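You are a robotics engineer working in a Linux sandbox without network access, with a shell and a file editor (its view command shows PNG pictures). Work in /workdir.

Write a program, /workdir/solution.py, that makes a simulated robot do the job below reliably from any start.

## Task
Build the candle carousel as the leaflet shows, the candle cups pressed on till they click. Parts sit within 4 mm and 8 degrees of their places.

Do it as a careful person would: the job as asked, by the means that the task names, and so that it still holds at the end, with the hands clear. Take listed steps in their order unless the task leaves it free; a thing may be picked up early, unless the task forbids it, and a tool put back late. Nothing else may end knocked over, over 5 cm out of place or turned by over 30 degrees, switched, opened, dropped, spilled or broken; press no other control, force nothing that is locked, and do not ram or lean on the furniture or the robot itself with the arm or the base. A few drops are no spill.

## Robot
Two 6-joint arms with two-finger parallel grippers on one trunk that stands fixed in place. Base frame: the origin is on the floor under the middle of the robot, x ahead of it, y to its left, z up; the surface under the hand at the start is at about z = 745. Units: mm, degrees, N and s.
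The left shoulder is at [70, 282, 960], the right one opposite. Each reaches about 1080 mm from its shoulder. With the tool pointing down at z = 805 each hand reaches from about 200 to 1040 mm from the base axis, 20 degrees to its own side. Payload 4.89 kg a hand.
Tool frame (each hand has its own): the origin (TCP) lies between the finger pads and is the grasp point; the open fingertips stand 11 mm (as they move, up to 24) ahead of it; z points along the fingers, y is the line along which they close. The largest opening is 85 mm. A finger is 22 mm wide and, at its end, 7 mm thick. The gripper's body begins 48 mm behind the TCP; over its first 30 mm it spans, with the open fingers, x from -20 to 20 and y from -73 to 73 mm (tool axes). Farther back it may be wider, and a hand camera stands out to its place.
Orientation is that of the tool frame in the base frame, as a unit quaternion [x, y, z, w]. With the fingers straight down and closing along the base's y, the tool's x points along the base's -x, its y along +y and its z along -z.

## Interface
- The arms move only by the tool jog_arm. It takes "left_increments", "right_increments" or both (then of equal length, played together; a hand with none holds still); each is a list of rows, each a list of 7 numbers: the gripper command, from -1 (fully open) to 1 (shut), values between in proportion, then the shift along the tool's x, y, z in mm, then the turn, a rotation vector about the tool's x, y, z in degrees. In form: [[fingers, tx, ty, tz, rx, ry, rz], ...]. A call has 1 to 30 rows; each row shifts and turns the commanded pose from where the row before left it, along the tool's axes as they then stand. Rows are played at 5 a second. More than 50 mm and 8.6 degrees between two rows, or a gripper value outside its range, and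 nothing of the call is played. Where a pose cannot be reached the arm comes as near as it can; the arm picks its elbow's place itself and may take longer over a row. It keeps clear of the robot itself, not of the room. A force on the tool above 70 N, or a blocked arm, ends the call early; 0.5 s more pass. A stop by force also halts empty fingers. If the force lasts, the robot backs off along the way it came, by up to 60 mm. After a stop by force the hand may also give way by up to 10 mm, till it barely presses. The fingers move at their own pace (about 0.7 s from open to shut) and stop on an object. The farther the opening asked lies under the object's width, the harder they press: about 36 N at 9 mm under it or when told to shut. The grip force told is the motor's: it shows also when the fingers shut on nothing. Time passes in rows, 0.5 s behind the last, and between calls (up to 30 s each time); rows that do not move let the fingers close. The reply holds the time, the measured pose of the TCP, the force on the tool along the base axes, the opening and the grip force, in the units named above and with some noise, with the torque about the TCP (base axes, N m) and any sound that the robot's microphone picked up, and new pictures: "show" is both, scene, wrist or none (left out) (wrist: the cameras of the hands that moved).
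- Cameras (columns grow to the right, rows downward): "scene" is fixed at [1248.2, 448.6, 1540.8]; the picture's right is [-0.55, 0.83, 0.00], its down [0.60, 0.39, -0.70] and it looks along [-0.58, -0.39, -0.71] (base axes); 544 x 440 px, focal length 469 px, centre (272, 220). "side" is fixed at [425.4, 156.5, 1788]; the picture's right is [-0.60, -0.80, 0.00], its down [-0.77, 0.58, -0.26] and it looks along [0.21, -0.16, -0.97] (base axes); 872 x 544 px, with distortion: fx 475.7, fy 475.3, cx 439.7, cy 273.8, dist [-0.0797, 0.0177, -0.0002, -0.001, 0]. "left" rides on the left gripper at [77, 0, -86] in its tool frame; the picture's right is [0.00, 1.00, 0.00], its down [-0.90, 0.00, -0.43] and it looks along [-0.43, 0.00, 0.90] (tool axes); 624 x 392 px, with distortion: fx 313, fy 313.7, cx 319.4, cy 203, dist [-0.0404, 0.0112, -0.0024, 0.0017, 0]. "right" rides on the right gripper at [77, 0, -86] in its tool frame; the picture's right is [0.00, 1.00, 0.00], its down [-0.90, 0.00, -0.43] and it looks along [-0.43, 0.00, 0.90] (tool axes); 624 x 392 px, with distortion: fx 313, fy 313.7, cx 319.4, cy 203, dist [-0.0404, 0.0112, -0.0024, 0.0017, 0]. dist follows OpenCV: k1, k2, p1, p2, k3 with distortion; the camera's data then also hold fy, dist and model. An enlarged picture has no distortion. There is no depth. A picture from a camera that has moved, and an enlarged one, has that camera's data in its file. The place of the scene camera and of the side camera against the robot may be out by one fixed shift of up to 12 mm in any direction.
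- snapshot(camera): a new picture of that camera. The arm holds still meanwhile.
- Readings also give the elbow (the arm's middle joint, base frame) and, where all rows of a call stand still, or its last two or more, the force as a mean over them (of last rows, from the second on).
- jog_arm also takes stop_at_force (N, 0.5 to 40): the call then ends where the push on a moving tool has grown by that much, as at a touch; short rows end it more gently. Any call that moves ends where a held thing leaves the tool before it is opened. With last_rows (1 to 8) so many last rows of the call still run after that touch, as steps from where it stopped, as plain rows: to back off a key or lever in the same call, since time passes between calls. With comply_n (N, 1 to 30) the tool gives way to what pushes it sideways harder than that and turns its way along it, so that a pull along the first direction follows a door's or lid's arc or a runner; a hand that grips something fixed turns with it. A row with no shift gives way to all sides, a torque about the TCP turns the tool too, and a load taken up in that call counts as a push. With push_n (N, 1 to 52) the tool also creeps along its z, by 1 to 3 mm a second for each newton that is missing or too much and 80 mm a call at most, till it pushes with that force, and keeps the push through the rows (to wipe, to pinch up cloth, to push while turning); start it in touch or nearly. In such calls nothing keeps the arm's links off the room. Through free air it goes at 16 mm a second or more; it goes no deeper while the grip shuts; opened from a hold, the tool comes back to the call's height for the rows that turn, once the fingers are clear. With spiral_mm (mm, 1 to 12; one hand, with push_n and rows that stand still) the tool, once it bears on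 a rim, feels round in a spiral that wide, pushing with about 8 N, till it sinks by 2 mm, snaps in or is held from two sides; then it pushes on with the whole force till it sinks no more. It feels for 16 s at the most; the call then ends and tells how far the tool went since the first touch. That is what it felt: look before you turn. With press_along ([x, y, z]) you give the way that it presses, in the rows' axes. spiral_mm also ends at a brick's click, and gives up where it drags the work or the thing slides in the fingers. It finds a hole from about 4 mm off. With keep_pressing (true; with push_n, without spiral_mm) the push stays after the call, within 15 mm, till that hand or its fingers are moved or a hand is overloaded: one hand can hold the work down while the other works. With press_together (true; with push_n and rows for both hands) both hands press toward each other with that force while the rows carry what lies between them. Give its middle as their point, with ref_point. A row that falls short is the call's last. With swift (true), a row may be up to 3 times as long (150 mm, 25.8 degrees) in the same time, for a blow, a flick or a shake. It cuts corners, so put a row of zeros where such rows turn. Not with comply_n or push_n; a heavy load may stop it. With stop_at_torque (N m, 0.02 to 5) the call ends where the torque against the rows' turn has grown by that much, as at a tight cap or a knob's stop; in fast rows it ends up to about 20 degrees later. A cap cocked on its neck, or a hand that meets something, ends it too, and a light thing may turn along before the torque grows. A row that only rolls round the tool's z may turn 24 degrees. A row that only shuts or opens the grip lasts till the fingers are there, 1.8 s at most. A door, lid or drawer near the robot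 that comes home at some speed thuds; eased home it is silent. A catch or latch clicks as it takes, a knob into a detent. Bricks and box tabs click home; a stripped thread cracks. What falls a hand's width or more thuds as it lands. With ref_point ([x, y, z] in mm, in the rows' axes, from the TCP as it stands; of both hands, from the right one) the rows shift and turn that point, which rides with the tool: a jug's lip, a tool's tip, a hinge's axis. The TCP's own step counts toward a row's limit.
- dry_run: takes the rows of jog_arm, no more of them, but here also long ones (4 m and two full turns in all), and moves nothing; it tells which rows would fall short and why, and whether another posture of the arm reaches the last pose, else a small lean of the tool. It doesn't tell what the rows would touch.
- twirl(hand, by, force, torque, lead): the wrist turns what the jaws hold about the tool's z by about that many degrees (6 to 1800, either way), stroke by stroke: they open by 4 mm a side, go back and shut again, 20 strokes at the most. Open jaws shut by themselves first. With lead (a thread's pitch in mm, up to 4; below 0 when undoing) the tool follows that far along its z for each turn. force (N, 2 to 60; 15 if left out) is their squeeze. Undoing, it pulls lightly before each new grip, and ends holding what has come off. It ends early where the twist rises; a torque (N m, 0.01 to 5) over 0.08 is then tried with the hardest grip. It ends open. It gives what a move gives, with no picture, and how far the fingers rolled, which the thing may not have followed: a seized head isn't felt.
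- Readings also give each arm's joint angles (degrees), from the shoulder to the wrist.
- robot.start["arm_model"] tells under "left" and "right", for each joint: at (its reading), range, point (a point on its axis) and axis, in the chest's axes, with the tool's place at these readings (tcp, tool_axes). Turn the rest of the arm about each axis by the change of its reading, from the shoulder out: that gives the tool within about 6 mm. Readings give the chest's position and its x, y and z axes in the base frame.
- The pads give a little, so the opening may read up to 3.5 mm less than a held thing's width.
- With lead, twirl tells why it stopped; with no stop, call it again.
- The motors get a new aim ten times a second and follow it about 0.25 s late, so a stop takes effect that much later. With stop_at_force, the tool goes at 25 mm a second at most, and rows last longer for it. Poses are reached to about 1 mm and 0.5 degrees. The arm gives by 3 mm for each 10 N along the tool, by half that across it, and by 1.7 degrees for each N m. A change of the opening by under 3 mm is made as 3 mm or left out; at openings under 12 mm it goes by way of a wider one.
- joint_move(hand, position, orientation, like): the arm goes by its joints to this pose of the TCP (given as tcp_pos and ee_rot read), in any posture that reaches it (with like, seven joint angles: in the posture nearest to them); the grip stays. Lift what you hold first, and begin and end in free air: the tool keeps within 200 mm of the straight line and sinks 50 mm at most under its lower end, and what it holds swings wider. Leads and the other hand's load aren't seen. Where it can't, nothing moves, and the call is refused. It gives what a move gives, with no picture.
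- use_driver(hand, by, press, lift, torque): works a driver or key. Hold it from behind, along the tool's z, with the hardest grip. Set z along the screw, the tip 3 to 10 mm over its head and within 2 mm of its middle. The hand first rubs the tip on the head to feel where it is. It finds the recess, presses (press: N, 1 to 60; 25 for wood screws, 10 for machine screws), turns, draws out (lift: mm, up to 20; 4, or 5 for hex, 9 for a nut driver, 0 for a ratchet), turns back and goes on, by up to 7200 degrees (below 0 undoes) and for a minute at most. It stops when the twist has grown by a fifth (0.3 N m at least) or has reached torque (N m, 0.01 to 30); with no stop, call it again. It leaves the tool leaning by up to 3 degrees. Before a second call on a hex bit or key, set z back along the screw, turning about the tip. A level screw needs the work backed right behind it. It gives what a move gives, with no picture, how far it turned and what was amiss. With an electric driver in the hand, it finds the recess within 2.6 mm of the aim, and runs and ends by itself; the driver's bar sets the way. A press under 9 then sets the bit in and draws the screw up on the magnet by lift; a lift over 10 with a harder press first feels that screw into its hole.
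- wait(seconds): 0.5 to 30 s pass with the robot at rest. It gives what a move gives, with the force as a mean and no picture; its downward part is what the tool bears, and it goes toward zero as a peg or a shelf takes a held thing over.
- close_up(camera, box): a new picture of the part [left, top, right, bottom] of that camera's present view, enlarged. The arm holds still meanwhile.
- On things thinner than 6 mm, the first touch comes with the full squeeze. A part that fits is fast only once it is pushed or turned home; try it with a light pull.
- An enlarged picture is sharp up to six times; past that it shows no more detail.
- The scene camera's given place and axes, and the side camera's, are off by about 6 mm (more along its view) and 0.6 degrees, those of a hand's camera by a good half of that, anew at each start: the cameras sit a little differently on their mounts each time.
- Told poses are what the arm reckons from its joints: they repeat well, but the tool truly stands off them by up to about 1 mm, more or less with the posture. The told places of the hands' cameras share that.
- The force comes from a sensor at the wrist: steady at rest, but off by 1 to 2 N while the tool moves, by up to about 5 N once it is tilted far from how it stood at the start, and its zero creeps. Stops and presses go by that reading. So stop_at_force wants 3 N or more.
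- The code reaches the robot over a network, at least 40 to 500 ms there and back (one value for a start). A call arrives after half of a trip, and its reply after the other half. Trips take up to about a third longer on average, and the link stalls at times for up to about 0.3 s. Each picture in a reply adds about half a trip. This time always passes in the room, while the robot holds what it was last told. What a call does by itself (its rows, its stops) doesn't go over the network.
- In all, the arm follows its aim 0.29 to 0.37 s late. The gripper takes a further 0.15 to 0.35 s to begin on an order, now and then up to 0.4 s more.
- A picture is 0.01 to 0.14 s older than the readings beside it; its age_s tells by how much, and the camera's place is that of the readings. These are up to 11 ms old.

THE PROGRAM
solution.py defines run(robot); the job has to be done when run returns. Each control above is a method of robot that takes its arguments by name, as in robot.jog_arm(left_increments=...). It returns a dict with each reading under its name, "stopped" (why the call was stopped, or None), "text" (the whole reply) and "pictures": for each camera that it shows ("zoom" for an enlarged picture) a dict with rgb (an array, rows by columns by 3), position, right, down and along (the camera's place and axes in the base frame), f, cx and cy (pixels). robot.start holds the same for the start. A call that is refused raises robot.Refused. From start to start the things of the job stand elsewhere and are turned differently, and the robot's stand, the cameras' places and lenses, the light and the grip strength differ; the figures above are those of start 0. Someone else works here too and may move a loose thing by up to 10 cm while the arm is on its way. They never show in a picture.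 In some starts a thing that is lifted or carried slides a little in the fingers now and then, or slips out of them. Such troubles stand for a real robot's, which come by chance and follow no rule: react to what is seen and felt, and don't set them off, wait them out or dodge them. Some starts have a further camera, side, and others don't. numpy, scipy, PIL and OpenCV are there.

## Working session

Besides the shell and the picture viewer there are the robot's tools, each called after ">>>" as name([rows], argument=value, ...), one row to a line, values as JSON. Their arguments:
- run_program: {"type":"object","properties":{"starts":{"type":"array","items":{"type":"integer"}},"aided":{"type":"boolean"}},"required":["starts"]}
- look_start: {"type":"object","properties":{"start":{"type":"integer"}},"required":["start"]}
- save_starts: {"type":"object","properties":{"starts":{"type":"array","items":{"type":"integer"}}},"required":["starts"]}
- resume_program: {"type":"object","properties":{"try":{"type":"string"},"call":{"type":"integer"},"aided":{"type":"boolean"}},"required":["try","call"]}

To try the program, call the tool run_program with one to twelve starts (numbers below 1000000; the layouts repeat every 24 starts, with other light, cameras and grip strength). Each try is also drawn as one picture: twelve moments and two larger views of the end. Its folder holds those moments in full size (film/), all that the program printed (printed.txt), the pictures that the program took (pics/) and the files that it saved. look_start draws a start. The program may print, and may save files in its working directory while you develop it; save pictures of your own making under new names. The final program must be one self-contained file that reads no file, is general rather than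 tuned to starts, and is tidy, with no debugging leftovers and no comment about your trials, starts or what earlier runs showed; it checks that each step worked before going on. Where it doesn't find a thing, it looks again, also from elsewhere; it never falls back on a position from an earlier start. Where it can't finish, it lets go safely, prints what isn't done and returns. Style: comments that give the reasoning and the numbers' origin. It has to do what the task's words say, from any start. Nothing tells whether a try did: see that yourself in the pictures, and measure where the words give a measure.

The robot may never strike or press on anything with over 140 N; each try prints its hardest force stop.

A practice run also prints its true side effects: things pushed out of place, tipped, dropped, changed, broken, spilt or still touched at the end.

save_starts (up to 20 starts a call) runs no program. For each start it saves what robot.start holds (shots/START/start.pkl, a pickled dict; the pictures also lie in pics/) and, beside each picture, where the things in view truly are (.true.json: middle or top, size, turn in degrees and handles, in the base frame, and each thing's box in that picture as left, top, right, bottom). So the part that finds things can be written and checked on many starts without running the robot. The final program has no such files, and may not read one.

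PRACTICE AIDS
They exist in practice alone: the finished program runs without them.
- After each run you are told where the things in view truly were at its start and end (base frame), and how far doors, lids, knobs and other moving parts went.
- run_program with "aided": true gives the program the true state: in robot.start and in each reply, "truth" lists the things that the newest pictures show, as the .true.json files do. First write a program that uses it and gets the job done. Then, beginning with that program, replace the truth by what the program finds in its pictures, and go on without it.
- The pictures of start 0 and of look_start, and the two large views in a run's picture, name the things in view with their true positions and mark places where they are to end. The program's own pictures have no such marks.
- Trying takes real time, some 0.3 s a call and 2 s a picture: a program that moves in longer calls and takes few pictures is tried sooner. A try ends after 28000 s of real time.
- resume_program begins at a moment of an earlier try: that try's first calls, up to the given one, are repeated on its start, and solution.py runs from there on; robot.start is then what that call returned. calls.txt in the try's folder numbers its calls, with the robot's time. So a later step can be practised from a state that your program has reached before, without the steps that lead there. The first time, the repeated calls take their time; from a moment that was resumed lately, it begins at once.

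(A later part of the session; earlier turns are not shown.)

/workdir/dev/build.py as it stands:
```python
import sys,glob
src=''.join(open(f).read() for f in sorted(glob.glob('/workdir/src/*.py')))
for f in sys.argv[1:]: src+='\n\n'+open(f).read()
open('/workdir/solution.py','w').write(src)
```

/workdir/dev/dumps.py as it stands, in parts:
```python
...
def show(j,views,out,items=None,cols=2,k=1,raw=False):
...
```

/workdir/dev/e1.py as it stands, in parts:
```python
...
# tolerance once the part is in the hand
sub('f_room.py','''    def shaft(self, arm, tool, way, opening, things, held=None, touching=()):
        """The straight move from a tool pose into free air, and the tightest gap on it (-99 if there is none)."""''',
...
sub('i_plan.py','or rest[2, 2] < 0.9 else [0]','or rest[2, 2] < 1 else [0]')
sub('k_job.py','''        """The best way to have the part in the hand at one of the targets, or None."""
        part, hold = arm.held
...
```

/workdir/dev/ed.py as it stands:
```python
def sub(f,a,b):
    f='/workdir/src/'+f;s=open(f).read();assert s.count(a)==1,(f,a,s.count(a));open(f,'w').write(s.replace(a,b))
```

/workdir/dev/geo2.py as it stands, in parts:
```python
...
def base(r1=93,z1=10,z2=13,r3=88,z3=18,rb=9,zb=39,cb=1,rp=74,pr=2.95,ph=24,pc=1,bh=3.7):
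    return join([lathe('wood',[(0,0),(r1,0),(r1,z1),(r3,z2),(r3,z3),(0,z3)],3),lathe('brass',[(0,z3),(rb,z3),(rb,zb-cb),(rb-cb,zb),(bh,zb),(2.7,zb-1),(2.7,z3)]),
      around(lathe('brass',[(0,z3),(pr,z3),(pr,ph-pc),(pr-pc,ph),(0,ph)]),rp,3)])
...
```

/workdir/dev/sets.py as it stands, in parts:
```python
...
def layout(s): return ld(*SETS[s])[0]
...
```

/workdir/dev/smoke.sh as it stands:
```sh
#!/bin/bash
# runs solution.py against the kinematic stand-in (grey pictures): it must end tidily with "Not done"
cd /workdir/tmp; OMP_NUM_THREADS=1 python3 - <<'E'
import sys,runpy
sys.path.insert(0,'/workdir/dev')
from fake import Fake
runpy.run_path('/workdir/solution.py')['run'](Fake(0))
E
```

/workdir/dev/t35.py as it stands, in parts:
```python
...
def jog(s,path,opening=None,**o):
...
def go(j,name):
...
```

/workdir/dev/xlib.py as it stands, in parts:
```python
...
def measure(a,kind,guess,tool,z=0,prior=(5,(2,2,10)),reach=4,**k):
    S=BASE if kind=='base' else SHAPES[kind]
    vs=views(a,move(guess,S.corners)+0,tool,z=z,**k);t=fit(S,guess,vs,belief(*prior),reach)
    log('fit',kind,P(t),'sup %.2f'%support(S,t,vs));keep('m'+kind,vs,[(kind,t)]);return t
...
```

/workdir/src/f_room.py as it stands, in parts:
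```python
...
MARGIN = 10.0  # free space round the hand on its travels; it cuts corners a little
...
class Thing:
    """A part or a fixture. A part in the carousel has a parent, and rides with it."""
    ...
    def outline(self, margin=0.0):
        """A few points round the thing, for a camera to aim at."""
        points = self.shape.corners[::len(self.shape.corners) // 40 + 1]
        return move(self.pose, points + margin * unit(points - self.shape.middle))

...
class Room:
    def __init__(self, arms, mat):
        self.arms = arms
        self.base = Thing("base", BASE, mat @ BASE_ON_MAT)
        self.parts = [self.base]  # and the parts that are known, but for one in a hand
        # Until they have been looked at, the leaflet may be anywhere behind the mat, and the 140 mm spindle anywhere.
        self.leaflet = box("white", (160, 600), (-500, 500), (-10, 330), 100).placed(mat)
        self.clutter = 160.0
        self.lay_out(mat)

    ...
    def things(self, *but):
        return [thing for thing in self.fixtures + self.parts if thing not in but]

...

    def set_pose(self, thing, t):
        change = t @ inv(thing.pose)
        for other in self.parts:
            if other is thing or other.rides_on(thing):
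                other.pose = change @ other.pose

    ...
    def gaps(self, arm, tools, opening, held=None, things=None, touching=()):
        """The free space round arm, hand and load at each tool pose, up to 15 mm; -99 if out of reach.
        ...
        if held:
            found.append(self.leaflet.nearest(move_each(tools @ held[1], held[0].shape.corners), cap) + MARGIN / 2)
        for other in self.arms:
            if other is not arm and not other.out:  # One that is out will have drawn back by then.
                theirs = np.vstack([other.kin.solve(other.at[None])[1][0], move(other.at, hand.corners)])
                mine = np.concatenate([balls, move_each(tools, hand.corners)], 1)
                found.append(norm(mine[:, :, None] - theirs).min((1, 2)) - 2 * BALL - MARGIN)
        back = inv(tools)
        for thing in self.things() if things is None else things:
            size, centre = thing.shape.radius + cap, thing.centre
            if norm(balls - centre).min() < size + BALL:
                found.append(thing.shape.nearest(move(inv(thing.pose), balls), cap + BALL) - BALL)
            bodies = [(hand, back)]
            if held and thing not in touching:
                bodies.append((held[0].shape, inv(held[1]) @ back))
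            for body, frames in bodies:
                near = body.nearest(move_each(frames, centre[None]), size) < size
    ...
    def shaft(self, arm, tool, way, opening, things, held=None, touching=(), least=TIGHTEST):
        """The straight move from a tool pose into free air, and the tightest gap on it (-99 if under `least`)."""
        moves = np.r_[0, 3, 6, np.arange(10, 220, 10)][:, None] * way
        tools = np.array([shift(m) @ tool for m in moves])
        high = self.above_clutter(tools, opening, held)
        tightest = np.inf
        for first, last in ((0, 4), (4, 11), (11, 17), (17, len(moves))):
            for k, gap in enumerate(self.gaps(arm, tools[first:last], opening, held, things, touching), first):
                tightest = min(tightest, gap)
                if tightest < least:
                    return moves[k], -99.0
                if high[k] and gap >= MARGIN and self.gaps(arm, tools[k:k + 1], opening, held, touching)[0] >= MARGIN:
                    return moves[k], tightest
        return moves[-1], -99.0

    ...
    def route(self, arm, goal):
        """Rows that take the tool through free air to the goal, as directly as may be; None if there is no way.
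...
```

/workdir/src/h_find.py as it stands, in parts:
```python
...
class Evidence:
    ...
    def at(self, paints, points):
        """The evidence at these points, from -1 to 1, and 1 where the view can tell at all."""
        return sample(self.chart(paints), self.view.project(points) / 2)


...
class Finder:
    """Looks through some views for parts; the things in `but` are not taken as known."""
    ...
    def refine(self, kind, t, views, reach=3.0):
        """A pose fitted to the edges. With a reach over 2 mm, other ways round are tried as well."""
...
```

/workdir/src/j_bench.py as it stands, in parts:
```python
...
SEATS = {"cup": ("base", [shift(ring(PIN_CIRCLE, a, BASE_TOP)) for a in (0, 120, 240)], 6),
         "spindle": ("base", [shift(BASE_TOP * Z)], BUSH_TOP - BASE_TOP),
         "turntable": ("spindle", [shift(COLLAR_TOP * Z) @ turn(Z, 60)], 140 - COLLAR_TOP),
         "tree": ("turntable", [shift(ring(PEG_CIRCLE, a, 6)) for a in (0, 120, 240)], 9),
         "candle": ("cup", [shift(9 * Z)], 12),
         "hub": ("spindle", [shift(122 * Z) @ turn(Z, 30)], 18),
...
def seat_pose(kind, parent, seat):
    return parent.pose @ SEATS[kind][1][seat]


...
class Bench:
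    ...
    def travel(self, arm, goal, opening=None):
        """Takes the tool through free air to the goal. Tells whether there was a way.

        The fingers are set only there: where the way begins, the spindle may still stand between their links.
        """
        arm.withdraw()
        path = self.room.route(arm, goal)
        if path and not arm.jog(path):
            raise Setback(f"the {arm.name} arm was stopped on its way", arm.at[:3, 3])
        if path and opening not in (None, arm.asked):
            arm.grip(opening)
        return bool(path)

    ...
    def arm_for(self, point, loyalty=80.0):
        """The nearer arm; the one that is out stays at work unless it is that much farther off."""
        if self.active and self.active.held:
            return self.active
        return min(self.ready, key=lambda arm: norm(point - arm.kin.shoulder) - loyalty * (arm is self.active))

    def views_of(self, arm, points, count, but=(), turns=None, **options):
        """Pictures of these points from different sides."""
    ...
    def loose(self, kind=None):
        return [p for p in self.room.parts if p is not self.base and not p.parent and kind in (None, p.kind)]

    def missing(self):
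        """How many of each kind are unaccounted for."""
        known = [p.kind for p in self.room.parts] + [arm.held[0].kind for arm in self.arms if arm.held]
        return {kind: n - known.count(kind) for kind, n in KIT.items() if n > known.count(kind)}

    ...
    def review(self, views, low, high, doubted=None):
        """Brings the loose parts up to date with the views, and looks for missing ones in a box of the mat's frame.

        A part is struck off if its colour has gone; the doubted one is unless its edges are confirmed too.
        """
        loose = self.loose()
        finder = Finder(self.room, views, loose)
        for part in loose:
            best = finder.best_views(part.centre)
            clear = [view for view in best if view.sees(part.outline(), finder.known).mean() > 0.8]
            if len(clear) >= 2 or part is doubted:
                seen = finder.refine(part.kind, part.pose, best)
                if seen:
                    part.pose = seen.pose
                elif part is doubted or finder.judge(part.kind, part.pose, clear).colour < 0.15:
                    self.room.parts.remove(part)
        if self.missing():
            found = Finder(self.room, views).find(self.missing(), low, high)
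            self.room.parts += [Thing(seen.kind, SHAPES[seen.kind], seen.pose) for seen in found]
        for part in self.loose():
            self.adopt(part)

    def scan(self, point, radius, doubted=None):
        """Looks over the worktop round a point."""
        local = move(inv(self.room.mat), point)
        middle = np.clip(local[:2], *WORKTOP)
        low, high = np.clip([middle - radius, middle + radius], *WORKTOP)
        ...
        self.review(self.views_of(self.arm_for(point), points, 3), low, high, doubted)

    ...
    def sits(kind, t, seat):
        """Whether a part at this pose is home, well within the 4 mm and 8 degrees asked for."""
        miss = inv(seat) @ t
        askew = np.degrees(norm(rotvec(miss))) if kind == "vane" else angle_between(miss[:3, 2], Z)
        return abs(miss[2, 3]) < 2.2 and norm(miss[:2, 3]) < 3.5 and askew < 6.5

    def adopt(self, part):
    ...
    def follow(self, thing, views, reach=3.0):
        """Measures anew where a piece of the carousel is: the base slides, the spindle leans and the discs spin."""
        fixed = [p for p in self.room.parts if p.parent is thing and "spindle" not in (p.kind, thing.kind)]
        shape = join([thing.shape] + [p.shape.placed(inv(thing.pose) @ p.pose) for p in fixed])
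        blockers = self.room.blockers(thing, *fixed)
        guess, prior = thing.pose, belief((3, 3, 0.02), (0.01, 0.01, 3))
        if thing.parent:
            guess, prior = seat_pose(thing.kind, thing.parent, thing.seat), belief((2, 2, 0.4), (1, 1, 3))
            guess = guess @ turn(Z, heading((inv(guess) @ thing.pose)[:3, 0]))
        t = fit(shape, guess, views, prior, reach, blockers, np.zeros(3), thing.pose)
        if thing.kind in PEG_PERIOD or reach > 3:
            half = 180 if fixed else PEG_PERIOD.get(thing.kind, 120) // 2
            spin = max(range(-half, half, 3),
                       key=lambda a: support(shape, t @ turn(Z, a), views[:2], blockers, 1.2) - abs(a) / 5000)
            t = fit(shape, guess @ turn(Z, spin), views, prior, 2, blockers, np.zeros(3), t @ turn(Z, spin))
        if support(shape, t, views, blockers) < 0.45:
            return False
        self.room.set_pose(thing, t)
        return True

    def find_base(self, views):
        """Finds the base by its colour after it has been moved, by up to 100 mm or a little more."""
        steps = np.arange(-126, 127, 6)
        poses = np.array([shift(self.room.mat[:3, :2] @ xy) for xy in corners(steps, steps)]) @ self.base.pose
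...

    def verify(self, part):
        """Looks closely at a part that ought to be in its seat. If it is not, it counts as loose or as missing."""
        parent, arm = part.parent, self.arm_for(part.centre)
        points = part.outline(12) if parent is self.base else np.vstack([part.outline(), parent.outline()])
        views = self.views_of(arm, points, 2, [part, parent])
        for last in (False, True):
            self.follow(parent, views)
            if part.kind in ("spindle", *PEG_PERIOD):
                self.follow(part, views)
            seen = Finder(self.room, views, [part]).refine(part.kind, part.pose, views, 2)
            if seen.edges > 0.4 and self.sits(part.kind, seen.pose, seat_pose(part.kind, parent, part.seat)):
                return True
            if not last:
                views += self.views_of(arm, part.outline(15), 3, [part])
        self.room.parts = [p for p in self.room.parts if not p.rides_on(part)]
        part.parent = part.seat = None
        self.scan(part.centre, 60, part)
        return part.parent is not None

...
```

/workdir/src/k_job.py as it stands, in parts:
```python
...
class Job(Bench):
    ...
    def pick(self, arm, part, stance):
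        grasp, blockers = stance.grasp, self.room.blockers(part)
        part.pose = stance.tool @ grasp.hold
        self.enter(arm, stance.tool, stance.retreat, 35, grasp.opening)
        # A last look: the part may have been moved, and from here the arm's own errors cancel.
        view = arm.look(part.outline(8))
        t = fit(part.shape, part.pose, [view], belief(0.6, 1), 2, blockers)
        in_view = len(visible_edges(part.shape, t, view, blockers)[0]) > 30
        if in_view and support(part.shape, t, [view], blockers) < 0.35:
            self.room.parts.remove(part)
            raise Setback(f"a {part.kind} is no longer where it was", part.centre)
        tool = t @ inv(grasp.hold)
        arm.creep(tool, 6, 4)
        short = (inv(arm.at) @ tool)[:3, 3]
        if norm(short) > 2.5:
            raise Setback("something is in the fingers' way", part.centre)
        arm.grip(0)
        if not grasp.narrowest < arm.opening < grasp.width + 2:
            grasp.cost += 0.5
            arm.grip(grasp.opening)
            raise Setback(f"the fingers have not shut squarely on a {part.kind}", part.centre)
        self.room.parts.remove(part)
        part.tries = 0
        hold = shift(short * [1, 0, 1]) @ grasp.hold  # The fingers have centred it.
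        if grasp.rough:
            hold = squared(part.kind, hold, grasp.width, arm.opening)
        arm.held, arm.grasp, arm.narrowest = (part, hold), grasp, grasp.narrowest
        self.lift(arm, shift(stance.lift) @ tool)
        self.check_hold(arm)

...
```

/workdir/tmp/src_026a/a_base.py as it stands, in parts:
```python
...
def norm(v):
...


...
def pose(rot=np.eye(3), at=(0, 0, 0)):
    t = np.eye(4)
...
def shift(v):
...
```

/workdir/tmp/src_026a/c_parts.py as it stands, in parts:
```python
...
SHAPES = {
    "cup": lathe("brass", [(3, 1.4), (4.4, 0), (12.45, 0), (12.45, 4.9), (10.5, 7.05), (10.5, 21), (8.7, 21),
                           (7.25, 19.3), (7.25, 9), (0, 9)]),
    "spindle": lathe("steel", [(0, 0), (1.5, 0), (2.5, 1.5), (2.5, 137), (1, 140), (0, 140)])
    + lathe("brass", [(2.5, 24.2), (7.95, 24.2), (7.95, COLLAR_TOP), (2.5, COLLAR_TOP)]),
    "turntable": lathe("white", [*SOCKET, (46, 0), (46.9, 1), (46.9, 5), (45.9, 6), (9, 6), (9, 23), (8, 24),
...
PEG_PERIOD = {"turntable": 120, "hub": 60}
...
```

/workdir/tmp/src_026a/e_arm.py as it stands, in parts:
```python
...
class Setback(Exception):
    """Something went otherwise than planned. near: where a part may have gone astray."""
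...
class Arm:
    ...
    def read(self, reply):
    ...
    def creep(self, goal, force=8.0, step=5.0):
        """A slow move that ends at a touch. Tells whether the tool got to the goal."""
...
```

```bash
cd /workdir; grep -n -B7 -A3 "!! Setback" runs/026_start303/log.txt | cut -c1-250 | head -70; echo ======; grep -n -B9 -A12 "!! Setback a candle" runs/026_start308/log.txt | cut -c1-250; echo =====;  grep -n -B5 -A8 "!! Setback" runs/026_start309/log.txt | cut -c1-250
```

```text
259- 1187  143   verified vane[755  21 909]t1
260- 1187  143  > fetch vane d093 call 677
261- 1194  144   flip [726.3 198.9 761.1] to tilt 90
262- 1194  144   review d094 3 gone [] new [] moved [('vane[756 200 766]t90', [5.0, -15.0, 0.0, 169.0, 52.0, 28.0])] missing {}
263- 1194  144   NO PLAN vane[756 200 766]t90 2 0.1s
264- 1194  148   plan vane[756 200 766]t90 left  close [-0.  0.  1.] dir [-0.  1. -0.] cost 2.6 tip [-0.   2.   7.5] w 15.0 22 tilts 9 42 target 25 of 384 1.2s
265- 1206  148   creep 6 False off [ 0.2 -0.1  3.  -0.  -0.4 -0.1] F [0.2 0.6 0.8] w 22.4
266: 1206  148   !! Setback something is in the fingers' way
267- 1206  148  > recover something is in the fingers' way
268- 1209  148   > scan [755.7 200.3 765.6] 130
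269- 1216  148    review d095 3 gone [] new [] moved [] missing {}
--
292- 1321  165   sits vane True [-0.3 -0.1  0.3][ 0.1  3.6 -0.1]
293- 1321  165   verified vane[811  57 906]t3
294- 1321  165  > fetch vane d106 call 746
295- 1331  166   review d107 3 gone [] new [] moved [] missing {}
296- 1331  166   NO PLAN vane[756 201 766]t90 1 0.1s
297- 1331  170   plan vane[756 201 766]t90 left  close [-0.  0.  1.] dir [-0.  1. -0.] cost 2.6 tip [-0.   2.   7.5] w 15.0 22 tilts 9 42 target 25 of 384 1.4s
298- 1344  170   creep 6 False off [ 0.2  0.1  3.2 -0.1  0.  -0.3] F [0.7 0.9 1.4] w 22.4
299: 1344  170   !! Setback something is in the fingers' way
300- 1344  170  > recover something is in the fingers' way
301- 1348  170   > scan [755.9 200.6 765.7] 130
302- 1354  171    review d108 3 gone [] new [] moved [] missing {}
303- 1354  171  > fetch vane d109 call 764
304- 1360  171   review d110 3 gone [] new [] moved [] missing {}
305- 1360  171   NO PLAN vane[756 201 766]t90 1 0.1s
306- 1360  175   plan vane[756 201 766]t90 left  close [-0.  0.  1.] dir [-0.  1. -0.] cost 2.6 tip [-0.   2.   7.5] w 15.0 22 tilts 9 42 target 25 of 384 1.1s
307- 1371  175   creep 6 False off [ 0.5 -0.2  3.2 -0.2 -0.2  0.2] F [0.4 0.7 1. ] w 22.4
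308: 1371  175   !! Setback something is in the fingers' way
309- 1371  175  > recover something is in the fingers' way
310- 1375  175   > scan [755.7 200.5 765.6] 130
311- 1381  175    review d111 3 gone [] new [] moved [] missing {}
312- 1381  175  > fetch vane d112 call 781
313- 1387  176   review d113 3 gone [] new [] moved [] missing {}
314- 1387  176   NO PLAN vane[756 200 766]t90 1 0.1s
315- 1387  180   plan vane[756 200 766]t90 left  close [-0.  0.  1.] dir [-0.  1. -0.] cost 2.6 tip [-0.   2.   7.5] w 15.0 22 tilts 9 42 target 25 of 384 1.1s
316- 1399  180   creep 6 False off [ 0.1  0.5  3.1 -0.3 -0.1 -0.1] F [0.1 0.4 0.7] w 22.4
317: 1399  180   !! Setback something is in the fingers' way
318- 1399  180  > recover something is in the fingers' way
319- 1402  180   > scan [755.7 200.4 765.6] 130
320- 1408  180    review d114 3 gone [] new [] moved [] missing {}
======
171-  812   88   verified candle[773  54 812]t0
172-  812   88  > fetch candle d059 call 432
173-  819   88   review d060 3 gone [] new [] moved [('candle[970 -44 759]t76', [-1.0, -0.0, -0.0, -11.0, 0.0, -3.0])] missing {}
174-  819   88   NO PLAN candle[970 -44 759]t76 1 0.0s
175-  819   89   NO PLAN candle[970 -44 759]t76 8 0.1s
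176-  819   91   NO PLAN candle[970 -44 759]t76 96 1.7s
177-  819   91   > shove candle[970 -44 759]t76 d061
178-  819   92    shove plan ('right', array([  5.1, -23.9,  -2.1]), array([ 0.4,  0.6, -0.7]), array([-8.7, 49.2,  0. ])) 1.0s
179-  847   92    creep 5 False off [  2.4 -10.8   2.    0.3  -0.1  -0.2] F [ 0.9 -0.3  3. ] w 0.0
180:  849   92   !! Setback a candle lay where no grasp gets at it
181-  849   92  > recover a candle lay where no grasp gets at it
182-  855   92   > inspect 
183-  866   93    follow base True [ 0.  -0.2  0.   0.   0.  -0.1] yaw 0 
184-  866   93    follow spindle True [ 0.4 -0.1  0.1 -0.2 -0.6  0. ] yaw -0 
185-  866   93    sits spindle True [0.  0.  0.4][ 0.1 -0.1 -0. ]
186-  866   96    follow turntable True [ 0.3  0.2 -0.3 -0.1  0.8  0.2] yaw 56 
187-  866   97    sits turntable True [ 0.  -0.1  1. ][-0.5 -0.9 -4.2]
188-  866   97    sits tree True [-0.  -0.2  0.1][-0.1  0.   5.6]
189-  866   97    sits tree True [ 0.4 -0.1 -0.2][-0.3 -0.4  5.5]
190-  866   97    sits tree True [ 0.1 -0.2  0.5][-0.8 -0.2  3.6]
191-  866   98    sits candle True [-0.  -0.2 -0.6][ -0.    0.  -11.8]
192-  866   98    sits candle True [-0.4 -0.5  0.1][-0.2  0.3  8. ]
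=====
261- 1160  125   flip [736.1 292.2 765.4] to tilt 65
262- 1160  125   review d094 3 gone [] new [] moved [('vane[746 264 763]t65', [-12.0, -8.0, -6.0, -96.0, 152.0, -9.0])] missing {}
263- 1160  125   NO PLAN vane[746 264 763]t65 2 0.1s
264- 1160  129   plan vane[746 264 763]t65 left ROUGH close [-0.6 -0.5 -0.6] dir [-0.3  0.9 -0.4] cost 5.4 tip [-6.4  2.4 12. ] w 23.3 36 tilts 13 45 target 2 of 384 1.3s
265- 1175  129   creep 6 True off [ 0.9 -0.6  0.1  0.1  0.1 -0. ] F [-0.6 -0.4  1.3] w 36.0
266: 1179  129   !! Setback the fingers have not shut squarely on a vane
267- 1179  129  > recover the fingers have not shut squarely on a vane
268- 1184  129   > scan [746.1 264.1 763.5] 130
269- 1192  129    review d095 3 gone ['vane[746 264 763]t65'] new ['vane[751 271 765]t91'] moved [] missing {}
270- 1192  129  > fetch vane d096 call 653
271- 1198  130   flip [738.4 297.4 760.3] to tilt 89
272- 1198  130   review d097 3 gone [] new [] moved [('vane[751 271 765]t89', [-12.0, -10.0, -1.0, 114.0, -136.0, 29.0])] missing {}
273- 1198  130   NO PLAN vane[751 271 765]t89 2 0.1s
274- 1198  133   plan vane[751 271 765]t89 left  close [-0.  0.  1.] dir [-0.  1. -0.] cost 2.6 tip [-0.   2.   7.5] w 15.0 22 tilts 9 42 target 24 of 384 0.9s
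```

```bash
cd /workdir; for d in runs/026_start* runs/022_start*; do echo "== $d"; awk '/> inspect/{buf=""} {buf=buf"\n"$0} END{print buf}' $d/log.txt | grep -E "follow|sits (spindle|turntable|hub)|VERIFIED|verified" | cut -c12-90 | head -9; done 2>&1 | head -170
```

```text
== runs/026_start288
  follow base True [-0.7 -0.4  0.  -0.   0.  -0.2] yaw -0 
  follow spindle True [ 0.4 -0.3  0.1 -0.3  0.3  0. ] yaw 0 
  sits spindle True [-2.1 -1.   0.1][-0.9  2.5  0. ]
  follow turntable True [-0.6 -0.6 -1.1 -0.1  0.6 -0.8] yaw 58 
  sits turntable True [-0.5  0.1  0.9][-0.4 -0.8 14.4]
  follow hub True [-0.3  0.1 -0.3  0.6 -0.2  0.2] yaw -31 
  sits hub True [ 0.2 -0.5  0.2][ -0.1   0.7 -61. ]
== runs/026_start292
  follow base True [-0.1 -0.3  0.   0.   0.  -0.1] yaw -0 
  follow spindle True [ 0.1 -1.   0.2 -0.4  0.5 -0. ] yaw -0 
  sits spindle True [ 0.1 -0.3  0. ][ 0.4  0.9 -0. ]
  follow turntable True [-1.1 -0.  -0.1  0.4  1.9  0.8] yaw 62 
  sits turntable True [-0.   1.4  1. ][-1.5 -0.5 35.4]
  follow hub True [-1.2 -0.2 -0.   0.6 -0.8  0.1] yaw 93 
  sits hub True [ 0.6  0.9 -0.2][ 0.7  0.7 65.1]
== runs/026_start293
  follow base True [-0.1 -0.5 -0.   0.  -0.   0.1] yaw -0 
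  follow spindle True [ 0.6  1.  -0.  -0.3  0.2 -0. ] yaw 0 
  sits spindle True [-0.1  2.1  0. ][0.7 1.1 0. ]
  follow turntable True [ 0.  -0.8 -0.6  1.2  1.5 -0.6] yaw 59 
  sits turntable True [-0.9 -0.1  0.5][-0.3 -0.9 14.5]
  follow cup True [-0.3 -0.2  0.5  0.2 -0.1  0. ] yaw 0 
  verified candle[885 -14 813]t1
  follow hub True [-1.1 -1.  -0.1  0.5 -0.2 -0.1] yaw -29 
  sits hub True [ 0.3 -0.7 -0.3][  0.    0.5 -58.9]
== runs/026_start294
  follow base True [-0.1 -0.2  0.   0.  -0.   0.2] yaw 0 
  follow spindle True [ 0.8  0.8 -0.  -0.5  0.   0. ] yaw -0 
  sits spindle True [0.5 2.9 0. ][ 1.1 -0.1 -0. ]
  follow turntable True [-0.4 -0.4 -0.3 -0.6  1.6  0.1] yaw 61 
  sits turntable True [-1.  -0.3  1. ][-0.4 -0.   9.4]
  follow hub True [-0.9 -1.6 -0.   0.4 -0.3 -0.1] yaw 29 
  sits hub True [ 1.3 -0.3 -0. ][ 0.5  1.  54.2]
== runs/026_start297
  follow base True [-0.1 -0.1  0.   0.   0.   0.3] yaw -0 
  follow spindle True [ 0.6 -1.1  0.1 -0.3  0.3 -0. ] yaw -0 
  sits spindle True [0.5 0.4 0. ][ 0.6  0.3 -0. ]
  follow turntable True [-0.9 -0.4 -0.7  0.8  1.6 -1. ] yaw 59 
  sits turntable True [-0.3  0.7  1.3][ -1.5  -1.  107.5]
  follow hub True [-1.3  0.9 -0.2  0.5 -0.4 -0.2] yaw -31 
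  sits hub True [ 0.3 -0.7  0.2][  0.3   1.2 -58.8]
== runs/026_start299
   follow base False [0. 0. 0. 0. 0. 0.] yaw -0 d130
    follow base True [-4.9 -0.6 -0.   0.1 -0.  95.5] yaw 0 
   follow spindle False [0. 0. 0. 0. 0. 0.] yaw 0 d131
   follow base True [ 0.2  0.2  0.   0.   0.  -0.1] yaw -0 
   follow spindle False [0. 0. 0. 0. 0. 0.] yaw 0 d132
   follow base True [-0.1  0.   0.   0.   0.   0. ] yaw 0 
   follow spindle True [ 2.6 -2.4 -0.1 -0.5 -0.4  0.1] yaw 0 
   sits spindle True [0.2 0.2 0.4][-0.8 -1.2  2.8]
   verified spindle[900 -60 842]t1
== runs/026_start302
  follow base True [-0.3  0.3  0.   0.  -0.  -0. ] yaw -0 
  follow spindle True [ 0.4 -0.8 -0.   0.1  0.2  0. ] yaw 0 
  sits spindle True [0.2 1.7 0. ][ 1.3  0.7 -0. ]
  follow turntable True [-1.4  0.  -0.3 -0.2  0.6 -0.4] yaw 60 
  sits turntable True [-0.6  0.8  1.2][ -1.3  -0.6 109.1]
  follow hub True [-0.9  0.9 -0.1  0.1 -0.3 -0.1] yaw -30 
  sits hub True [ 0.1 -0.4  0. ][ -0.3   1.2 -58.7]
== runs/026_start303
  follow base True [ 0.  -0.   0.   0.   0.   0.2] yaw -0 
  follow spindle True [ 0.7 -0.  -0.  -0.  -0.  -0. ] yaw -0 
  sits spindle True [2.5 1.1 0. ][ 1.1 -1.2 -0. ]
  follow turntable True [-0.6 -0.3 -0.5  0.7  1.8  0.4] yaw 61 
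  sits turntable True [-0.5  0.8  1.1][ -2.1  -0.2 110.5]
  follow hub True [-0.8  0.1 -0.2  0.3 -0.2 -0.2] yaw -28 
  sits hub True [ 0.4 -0.3 -0.4][  0.1   0.8 -55.6]
== runs/026_start308
  follow base True [-0.3  0.   0.   0.   0.   0.1] yaw -0 
  follow spindle True [ 1.  -0.3 -0.   0.1  0.  -0. ] yaw -0 
  sits spindle True [1.9 0.2 0. ][ 0.7 -0.4 -0. ]
  follow turntable True [-1.3  0.1 -0.1 -0.1  1.2 -1.1] yaw 55 
  sits turntable True [-0.4  1.1  1.3][-0.9 -0.7 94.5]
  follow hub True [-1.1  0.3 -0.1  0.2 -0.4 -0.1] yaw -33 
  sits hub True [0.3 0.1 0.2][  0.    0.9 -61.2]
== runs/026_start309
  follow base True [-0.1 -0.2  0.   0.   0.   0.1] yaw 0 
  follow spindle True [ 1.3  0.1  0.   0.3  0.  -0. ] yaw 0 
  sits spindle True [-2.6  1.6  0.1][1.4 2.8 0. ]
  follow turntable True [-1.2  0.2 -0.2  0.   0.2 -0.5] yaw 59 
  sits turntable True [-0.5  0.8  0.8][-1.  -1.7 14.3]
  follow cup True [ 0.2 -0.   0.   0.3 -0.1 -0. ] yaw -0 
  verified candle[883 -10 811]t1
  follow hub True [-1.5  0.7 -0.1 -0.  -0.3 -0.2] yaw -30 
  sits hub True [ 0.3 -0.1 -0.4][ -0.5   0.8 -55.4]
== runs/022_start218
  follow base True [ 0.1 -0.2  0.  -0.   0.   0.1] yaw 0 
  follow spindle True [ 0.9 -0.2 -0.   0.   0.2 -0. ] yaw 0 
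  sits spindle True [-0.8  0.1  0. ][ 0.6  1.6 -0. ]
  follow turntable True [-1.4 -0.2  0.   0.1  1.  -0.3] yaw 58 
  sits turntable True [-0.5  0.9  1.5][ -1.5  -0.8 108.9]
  follow hub True [-1.3  0.4 -0.1  0.2 -0.2 -0.1] yaw -29 
  sits hub True [ 0.3 -0.3 -0. ][  0.1   0.5 -58.1]
== runs/022_start219
  follow base True [-0.2 -0.   0.   0.   0.   0. ] yaw -0 
  follow spindle True [ 0.8  0.4 -0.1 -0.2  0.2  0. ] yaw -0 
  sits spindle True [ 0.1 -1.4  0. ][-1.7  1.  -0. ]
  follow turntable True [-1.2 -0.4 -0.5  0.5  1.5  0. ] yaw 60 
  sits turntable True [-0.5  0.5  1.1][ 0.2 -0.5  6.2]
  follow hub True [-1.2 -0.6 -0.2  0.2 -0.6 -0.1] yaw -28 
  sits hub True [ 0.7 -0.1  0.1][  0.7   0.7 -59.1]
== runs/022_start223
  follow base True [-0.6 -0.7 -0.   0.  -0.   0.2] yaw 0 
  follow spindle True [ 1.9  0.3 -0.1  0.2  0.1 -0. ] yaw -0 
  sits spindle True [1.4 2.3 0. ][ 1.9  0.3 -0. ]
  follow turntable True [-0.8  1.7 -0.3  0.1  0.4  0.1] yaw 59 
  sits turntable True [-0.2  1.   0.8][ 0.3 -1.5  7.9]
  follow cup True [ 0.2 -0.7  0.2  0.3 -0.2  0. ] yaw -0 
  verified candle[884 -14 812]t1
  follow hub True [-1.8  0.7  0.1 -0.2 -0.1 -0.2] yaw -32 
  sits hub True [-0.1 -0.7 -0.2][  0.5   0.1 -60.7]
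== runs/022_start224
  follow base True [ 0.1 -0.5 -0.   0.   0.   0.1] yaw -0 
  follow spindle True [ 0.3 -0.3 -0.   0.1 -0.  -0. ] yaw -0 
  sits spindle True [0.7 2.6 0.1][ 2.7  0.  -0. ]
  follow turntable True [-1.2  0.7 -0.4 -0.7  0.  -0.4] yaw 61 
  sits turntable True [-0.   0.6  1.2][ -3.2  -1.4 118.3]
  follow cup True [ 0.   0.4 -0.4 -0.   0.1 -0. ] yaw 0 
  verified candle[885 -11 811]t1
  follow hub True [-0.2  0.7  0.   0.1 -0.3 -0.1] yaw -28 
  sits hub True [-0.2 -1.1 -0.1][ 0.5  0.8 -1.1]
== runs/022_start226
  follow base True [-0.2  0.8  0.   0.   0.   0.1] yaw -0 
  follow spindle True [ 0.6 -0.6 -0.   0.2 -0.   0. ] yaw 0 
  sits spindle True [-0.2  1.7  0.1][ 2.1  0.8 -0. ]
  follow turntable True [-0.8  1.7 -0.3 -0.5  0.3 -0.3] yaw 58 
  sits turntable True [0.1 0.9 1.3][ -1.7  -1.5 115. ]
  follow cup True [-0.5 -1.   0.1  0.2  0.1  0. ] yaw -0 
  verified candle[884  -6 812]t0
  follow hub True [-0.3  0.2 -0.1 -0.1 -0.1 -0.2] yaw -30 
  sits hub True [-0.  -0.9 -0. ][  0.4   1.  -58. ]
== runs/022_start227
  follow base True [ 0.3 -0.6  0.  -0.  -0.   0.1] yaw 0 
  follow spindle True [ 0.6  0.1 -0.1  0.3  0.1 -0. ] yaw 0 
  sits spindle True [ 1.4 -1.2  0. ][-0.7 -0.1  0. ]
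  follow turntable True [-0.6 -0.2 -0.3 -0.   1.3  0.2] yaw 60 
  sits turntable True [-0.3  0.8  1.1][-0.1 -0.5 -0.2]
  follow hub True [-1.2  0.8 -0.  -0.  -0.5 -0.1] yaw -29 
  sits hub True [ 0.7 -0.3 -0.1][ 0.8  0.8 -0.5]
== runs/022_start228
  follow base True [-0.3 -0.7 -0.   0.   0.   0.2] yaw -0 
  follow spindle True [ 0.6  0.7 -0.  -0.1  0.2  0. ] yaw 0 
  sits spindle True [0.1 1.6 0. ][0.  0.8 0. ]
  follow turntable True [-1.2 -0.4 -0.3 -0.9 -0.8 -0.1] yaw 59 
  sits turntable True [-1.1  0.1  0.9][ -0.9  -0.7 110.1]
  follow hub True [-1.  -0.9  0.2  0.3 -0.2 -0.3] yaw 151 
  sits hub True [ 0.4 -0.5 -0.2][  0.9   0.1 121.4]
== runs/022_start229
  follow base True [ 0.4 -0.4 -0.   0.  -0.   0. ] yaw -0 
  follow spindle True [-0.3  0.5  0.  -0.2 -0.2 -0. ] yaw 0 
  follow base True [ 0.2  0.  -0.   0.  -0.   0.2] yaw 0 
  follow spindle True [-0.3 -0.3 -0.   0.1 -0.   0. ] yaw 0 
  sits spindle True [-0.6  1.2  0. ][1.6 1.4 0.1]
  verified spindle[814 -64 842]t0
  follow turntable True [-0.4 -0.1 -0.   0.8  1.6 -0.3] yaw 59 
  sits turntable True [0.1 0.4 1.6][-2.3 -1.8 -0.7]
  follow hub True [ 0.5 -0.2 -0.   0.2  0.  -0.3] yaw -31 
== runs/022_start230
  follow base True [ 0.1  0.1 -0.   0.   0.   0.4] yaw 0 
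  follow spindle True [ 0.5 -0.3  0.  -0.1  0.2  0. ] yaw -0 
  sits spindle True [-1.1  0.6  0. ][ 0.3  1.6 -0. ]
  follow turntable True [-0.9  0.5  0.   0.4  0.4 -0.2] yaw 59 
  sits turntable True [-0.5  0.4  0.6][ 0.  -1.2 -0.7]
  follow hub True [-1.4  0.   0.   1.4 -0.5 59.7] yaw 28 
  sits hub True [ 0.6 -0.9 -0.4][ 0.4  0.8 -1.2]
== runs/022_start237
   follow base True [-0.2 -0.7 -0.  -0.  -0.  -0.2] yaw -0 
   follow spindle True [ 0.6  0.7  0.1 -0.1  0.6 -0. ] yaw -0 
   sits spindle True [0.2 0.4 0. ][-0.4  1.1 -0. ]
```

```bash
cd /workdir/dev; cat > /tmp/e.py <<'E'
from ed import sub
f='f_room.py'
sub(f,'''        # Until they have been looked at, the leaflet''','''        self.ghosts = []  # parts that were not found where they had been
        # Until they have been looked at, the leaflet''')
sub(f,'''    def set_pose(self, thing, t):''','''    def strike(self, part):
        """Takes a part as missing. It may only have been overlooked, so travel still goes round its place."""
        self.parts.remove(part)
        self.ghosts.append(part)

    def set_pose(self, thing, t):''')
sub(f,"for thing in self.things() if things is None else things:","for thing in self.things() + self.ghosts if things is None else things:")
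f='j_bench.py'
sub(f,'''        path = self.room.route(arm, goal)
        if path and not arm.jog(path):
            raise''','''        start, path = arm.aim, self.room.route(arm, goal)
        if path and not arm.jog(path):
            row = int(np.argmin([norm(t[:3, 3] - arm.at[:3, 3]) for t in path]))
            arm.way_out = [start, start, *path][row]  # two rows back along the way it came
            raise''')
sub(f,'''colour < 0.15:
                    self.room.parts.remove(part)''','''colour < 0.15:
                    self.room.strike(part)''')
sub(f,'''        """Whether a part at this pose is home, well within the 4 mm and 8 degrees asked for."""
''','''        """Whether a part at this pose is home, well within the 4 mm and 8 degrees asked for.

        A disc that is level at the right height can only be on the spindle, whose own place is harder to measure.
        """
''')
sub(f,"norm(miss[:2, 3]) < 3.5 and askew","norm(miss[:2, 3]) < (10 if kind in PEG_PERIOD else 3.5) and askew")
sub(f,'''            return False
        self.room.set_pose(thing, t)
        return True
''','''            return False
        if thing.kind == "spindle":  # The discs on it are measured better by themselves.
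            thing.pose = t
        else:
            self.room.set_pose(thing, t)
        return True
''')
s=open('/workdir/src/j_bench.py').read()
i=s.index('    def verify(self, part):')
s=s[:i]+'''    def seated(self, part, views):
        """Whether the views show a part in its seat."""
        if part.kind in ("spindle", *PEG_PERIOD):
            self.follow(part, views)
        seen = Finder(self.room, views, [part]).refine(part.kind, part.pose, views, 2)
        return seen.edges > 0.4 and self.sits(part.kind, seen.pose, seat_pose(part.kind, part.parent, part.seat))

    def verify(self, part):
        """Looks closely at a part that ought to be in its seat. If it is not, it counts as loose or as missing."""
        parent, arm, views = part.parent, self.arm_for(part.centre), []
        both = part.outline(12) if parent is self.base else np.vstack([part.outline(), parent.outline()])
        for points, count, but in ((both, 2, [part, parent]), (part.outline(15), 3, [part])):
            views += self.views_of(arm, points, count, but)
            self.follow(parent, views)
            if self.seated(part, views):
                return True
        part.parent = part.seat = None
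        self.scan(part.centre, 60, part)
        return part.parent is not None

    def inspect(self):
        """Goes over the whole carousel. Tells whether all its parts are still in their seats."""
        built = [p for p in self.room.parts if p.parent]
        points = np.vstack([p.outline() for p in [self.base, *built]])
        views = self.views_of(self.arm_for(self.base.centre), points, 4, [self.base, *built])
        if not self.follow(self.base, views):
            self.find_base(views)
        for disc in (p for p in built if p.kind in PEG_PERIOD):
            self.follow(disc, views)
        # From the top down: what bears a seated part is in its own seat, though little of it may show.
        # A cup that has clicked stays on.
        sound = True
        for part in sorted(built, key=lambda p: -list(SEATS).index(p.kind)):
            if part.kind != "cup" and not any(p.parent is part for p in self.room.parts):
                sound &= self.seated(part, views) or self.verify(part)
        return sound
'''
open('/workdir/src/j_bench.py','w').write(s)
f='k_job.py'
sub(f,'''            self.room.parts.remove(part)
            arm.creep(shift(stroke)''','''            self.room.strike(part)
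            arm.creep(shift(stroke)''')
sub(f,'''            self.room.parts.remove(part)
            raise Setback(f"a {part.kind} is no''','''            self.room.strike(part)
            raise Setback(f"a {part.kind} is no''')
sub(f,'''        if norm(short) > 2.5:
            raise''','''        if norm(short) > (2.5 if part.tries < 2 else 4):  # A shallower hold will do rather than none.
            grasp.cost += 0.5  # so that another grasp gets its turn
            raise''')
E
PYTHONPATH=. python3 /tmp/e.py; sed -n 320,345p ../runs/026_start303/log.txt | cut -c1-200; cat t35.py
```

```text
 1408  180    review d114 3 gone [] new [] moved [] missing {}
 1408  180  > fetch vane d115 call 798
 1413  180   review d116 3 gone [] new [] moved [] missing {}
 1413  180   NO PLAN vane[756 200 765]t90 1 0.1s
 1413  184   plan vane[756 200 765]t90 left  close [-0.  0.  1.] dir [-0.  1. -0.] cost 3.3 tip [0.  0.  7.5] w 15.0 22 tilts 9 42 target 25 of 384 1.1s
 1424  184   creep 6 True off [0.7 0.3 1.5 0.1 0.2 0.2] F [0.4 0.9 2.1] w 22.4
 1430  184   hold [-0.5  0.  -0.1  0.   0.2  0.2] sup 0.82 w 15.3 d117
 1430  184  > put_down d118 call 811
 1435  184   hold [-0.1 -0.   0.1  0.   0.  -0.2] sup 0.92 w 15.3 d119
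 1439  184   creep 4 True off [-0.2  0.1 -0.5  0.  -0.4  0. ] F [0.4 0.2 0.4] w 15.3
 1445  184  > fetch vane d120 call 818
 1450  185   review d121 3 gone [] new [] moved [('vane[770 293 760]t28', [-1.0, 1.0, -3.0, 14.0, 18.0, -2.0])] missing {}
 1450  185   plan vane[770 293 760]t28 left  close [-1.  0.  0.] dir [ 0.   0.5 -0.9] cost 5.0 tip [ 0.   2.3 11.8] w 15.1 22 tilts 9 31 target 0 of 1 0.5s
 1461  185   creep 6 True off [-0.1 -0.   0.5  0.1 -0.1 -0.3] F [ 0.  -0.4  0. ] w 22.4
 1466  185   hold [ 0.4  0.1  0.3  0.1 -0.1  0.2] sup 0.96 w 15.0 d122
 1466  185  > insert left d123 call 831
 1476  188   follow hub True [-0.4  0.2 -0.1 -0.1  0.2 -0.1] yaw -28 
 1481  188   hold [-0.1 -0.1  0.2  0.   0.2 -0. ] sup 0.97 w 15.0 d124
 1481  190   follow hub True [0.  0.1 0.2 0.1 0.1 0.1] yaw -28 
 1485  190   creep 6 True off [ 0.6 -0.7 -0.2  0.2  0.   0.1] F [ 0.1 -0.5  0.6] w 15.0
 1488  190   creep 5 True off [ 0.   0.6  2.3  0.2 -0.4  0.1] F [ 0.3 -0.5  4.6] w 15.0
 1496  193   follow hub True [ 0.6  0.  -0.   2.2 -2.7 -0.1] yaw -28 
 1496  193   sits vane True [-0.3 -0.1  0.8][-0.1  2.9  0.2]
 1496  193   verified vane[757 -44 907]t1
 1496  193  > fetch finial d125 call 848
 1511  194   review d126 3 gone [] new [] moved [] missing {}
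# kinematic dry run of the whole build, with perfect sight
from sets import *
import lib
TR=[];EV=[];WHAT=['']
def jog(s,path,opening=None,**o):
    if opening is not None:
        s.asked=opening
        s.opening=opening if opening>0 or not getattr(s,'next_w',0) else s.next_w
    if s.held:
        pts=np.array([t[:3,3] for t in [s.aim,*path]])
        for a,b in zip(pts,pts[1:]): TR.append((*(a+b)/2,norm(b-a),WHAT[0]))
    s.rows=getattr(s,'rows',0)+len(path)
    s.at=s.aim=path[-1];return True
Arm.jog=jog
Arm.look=lambda s,p=None:None
lib.fit=lambda shape,g,*a,**k:g
lib.visible_edges=lambda *a,**k:([],[])
Bench.review=lambda *a,**k:None
Bench.follow=lambda *a,**k:True
Job.check_hold=lambda *a,**k:None
def ver(j,part):
    parent=part.parent;points = part.outline(12) if parent is j.base else np.vstack([part.outline(), parent.outline()])
    v=j.views_of(j.arm_for(part.centre),points,2,[part,parent])
    if len(v)<2: EV.append('verify views %d %s'%(len(v),part.kind))
    return True
Bench.verify=ver
Bench.inspect=lambda j:True
Bench.get_bearings=lambda j:None
def ph(j,arm,home,depth): arm.go(home@inv(arm.held[1]));return True
Job.push_home=ph
_pick=Job.pick
def pick(j,arm,part,st):
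    WHAT[0]='lift';arm.next_w=st.grasp.width
    try: _pick(j,arm,part,st)
    finally: arm.next_w=0
Job.pick=pick
_ins=Job.insert
def ins(j,a): WHAT[0]='insert';return _ins(j,a)
Job.insert=ins
_put=Job.put_down
def put(j,arm):
    WHAT[0]='put';part=arm.held[0];was=move(inv(j.room.mat),arm.at[:3,3]);_put(j,arm);room=j.room
    if arm.held: return
    t=part.pose;kind=part.kind
    EV.append('put %s %s->%s'%(kind,was[:2].round(),move(inv(room.mat),part.centre)[:2].round()))
    rest=None
    if kind=='vane':
        roll=np.degrees(np.arctan2(t[2,1],t[2,2]));rest=RESTS['vane'][0] if -55<roll<45 else turn(Y,-9)@turn(X,90*np.sign(roll)) if -125<roll<115 else RESTS['vane'][0]@turn(X,180)
        rest=turn(Z,heading(t[:3,0]))@rest
    elif t[2,2]>0.85: rest=np.eye(4)
    if rest is not None: c=part.centre;part.pose=shift(c-move(rest,part.shape.middle))@rest
    part.pose=shift((room.mat[2,3]-move(part.pose,part.shape.corners)[:,2].min())*Z)@part.pose
Job.put_down=put
_vo=Bench.views_of
def vo(j,arm,points,count,*a,**k):
    r=_vo(j,arm,points,count,*a,**k)
    if len(r)<min(count,2): EV.append('views %d/%d held %s'%(len(r),count,arm.held and arm.held[0].kind))
    return r
Bench.views_of=vo
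def go(j,name):
    TR.clear();EV.clear();t0=time.time();room=j.room;j.active=j.ready[0];j.active.out=True
    for a in j.arms:
        t=heading(room.mat[:3,3]-a.kin.shoulder)*.3;a.at=a.aim=shift(a.kin.shoulder*[1,1,0]+ring(370,t,1080))@leaning(0,0,t);a.force=np.zeros(3);a.way_out=None
    lib.print=lambda *a:EV.append(' '.join(map(str,a)))
    try: j.build();j.finish()
    except Impasse as e: EV.append('IMPASSE %s %s'%(e,j.lacking()))
    P_=np.array([r[:4] for r in TR]);w=np.array([r[4] for r in TR]);L=move(inv(room.mat),P_[:,:3]);d=L[:,0]+195
    risk=np.exp(-np.maximum(d,0)/(10+.25*L[:,2]))*P_[:,3]
    print(name,'loaded %.0f mm, risk %.0f (%s), min edge %.0f, rows %d, %.0fs'%(P_[:,3].sum(),risk.sum(),' '.join('%s %.0f'%(k,risk[w==k].sum()) for k in ('lift','insert','put')),d[w!='lift'].min(),sum(getattr(a,'rows',0) for a in j.arms),time.time()-t0),'|',' ; '.join(EV));sys.stdout.flush()
if __name__=='__main__':
    for s in map(int,sys.argv[1:]): go(layout(s),s)
```

```bash
cd /workdir/dev; cat > /tmp/e.py <<'E'
from ed import sub
f='f_room.py'
sub(f,'''                if high[k] and gap >= MARGIN and self.gaps(arm, tools[k:k + 1], opening, held, touching)[0] >= MARGIN:
''','''                if high[k] and gap >= MARGIN and self.gaps(arm, tools[k:k + 1], opening, held, further)[0] >= MARGIN:
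''')
sub(f,'''        tightest = np.inf
        for first''','''        tightest, further = np.inf, [*touching, *self.ghosts]  # Only the end has to be clear of these too.
        for first''')
E
PYTHONPATH=. python3 /tmp/e.py; cat > t49.py <<'E'
# kinematic dry run with ghosts all over the carousel and at the loose parts' places
import t35
from t35 import *
for s in map(int,sys.argv[1:]):
    j=layout(s);room=j.room;stack={'base':[j.base]}
    for kind,(on,seats,_) in SEATS.items():
        stack[kind]=[Thing(kind,SHAPES[kind],p.pose@t) for p in stack[on] for t in seats];room.ghosts+=stack[kind]
    room.ghosts+=[Thing(p.kind,p.shape,p.pose) for p in j.loose()]
    go(j,s)
E
export OMP_NUM_THREADS=1 OPENBLAS_NUM_THREADS=1; (python3 t49.py 0 6 > /tmp/t35a.txt 2>&1 & python3 t49.py 11 20 > /tmp/t35b.txt 2>&1; wait); cut -c1-600 /tmp/t35a.txt /tmp/t35b.txt
```

```text
0 loaded 15521 mm, risk 713 (lift 68 insert 626 put 18), min edge 86, rows 3159, 73s | put cup [-90. 357.]->[-20. 300.] ; put vane [ 166. -138.]->[ -40. -220.] ; put vane [ -68. -236.]->[ -40. -220.]
6 loaded 17631 mm, risk 620 (lift 51 insert 566 put 3), min edge 104, rows 3029, 75s | views 1/2 held vane ; put vane [ 176. -255.]->[ -40. -220.]
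11 loaded 15631 mm, risk 783 (lift 84 insert 637 put 62), min edge 37, rows 3224, 75s | put cup [-143.  -90.]->[ -40. -220.] ; put vane [ 100. -215.]->[ -40. -220.] ; put vane [-24. 417.]->[ -0. 380.] ; put vane [-28. 363.]->[-20. 320.]
20 loaded 15143 mm, risk 676 (lift 38 insert 636 put 3), min edge 88, rows 3244, 71s | put tree [ -30. -454.]->[ -20. -240.] ; put tree [ -24. -242.]->[ -20. -240.] ; put candle [171. -40.]->[ -20. -220.]
```

```bash
cd /workdir; python3 dev/build.py dev/trace.py; dev/smoke.sh; cp -r src tmp/src_027; awk 'length > 120 {print FILENAME":"FNR":"$0}' src/*.py
```

```text
Not done, as no hand camera gets a clear view of the base. Not in the carousel: 3 x cup, 1 x spindle, 1 x turntable, 3 x tree, 3 x candle, 1 x hub, 6 x vane, 1 x finial.
```

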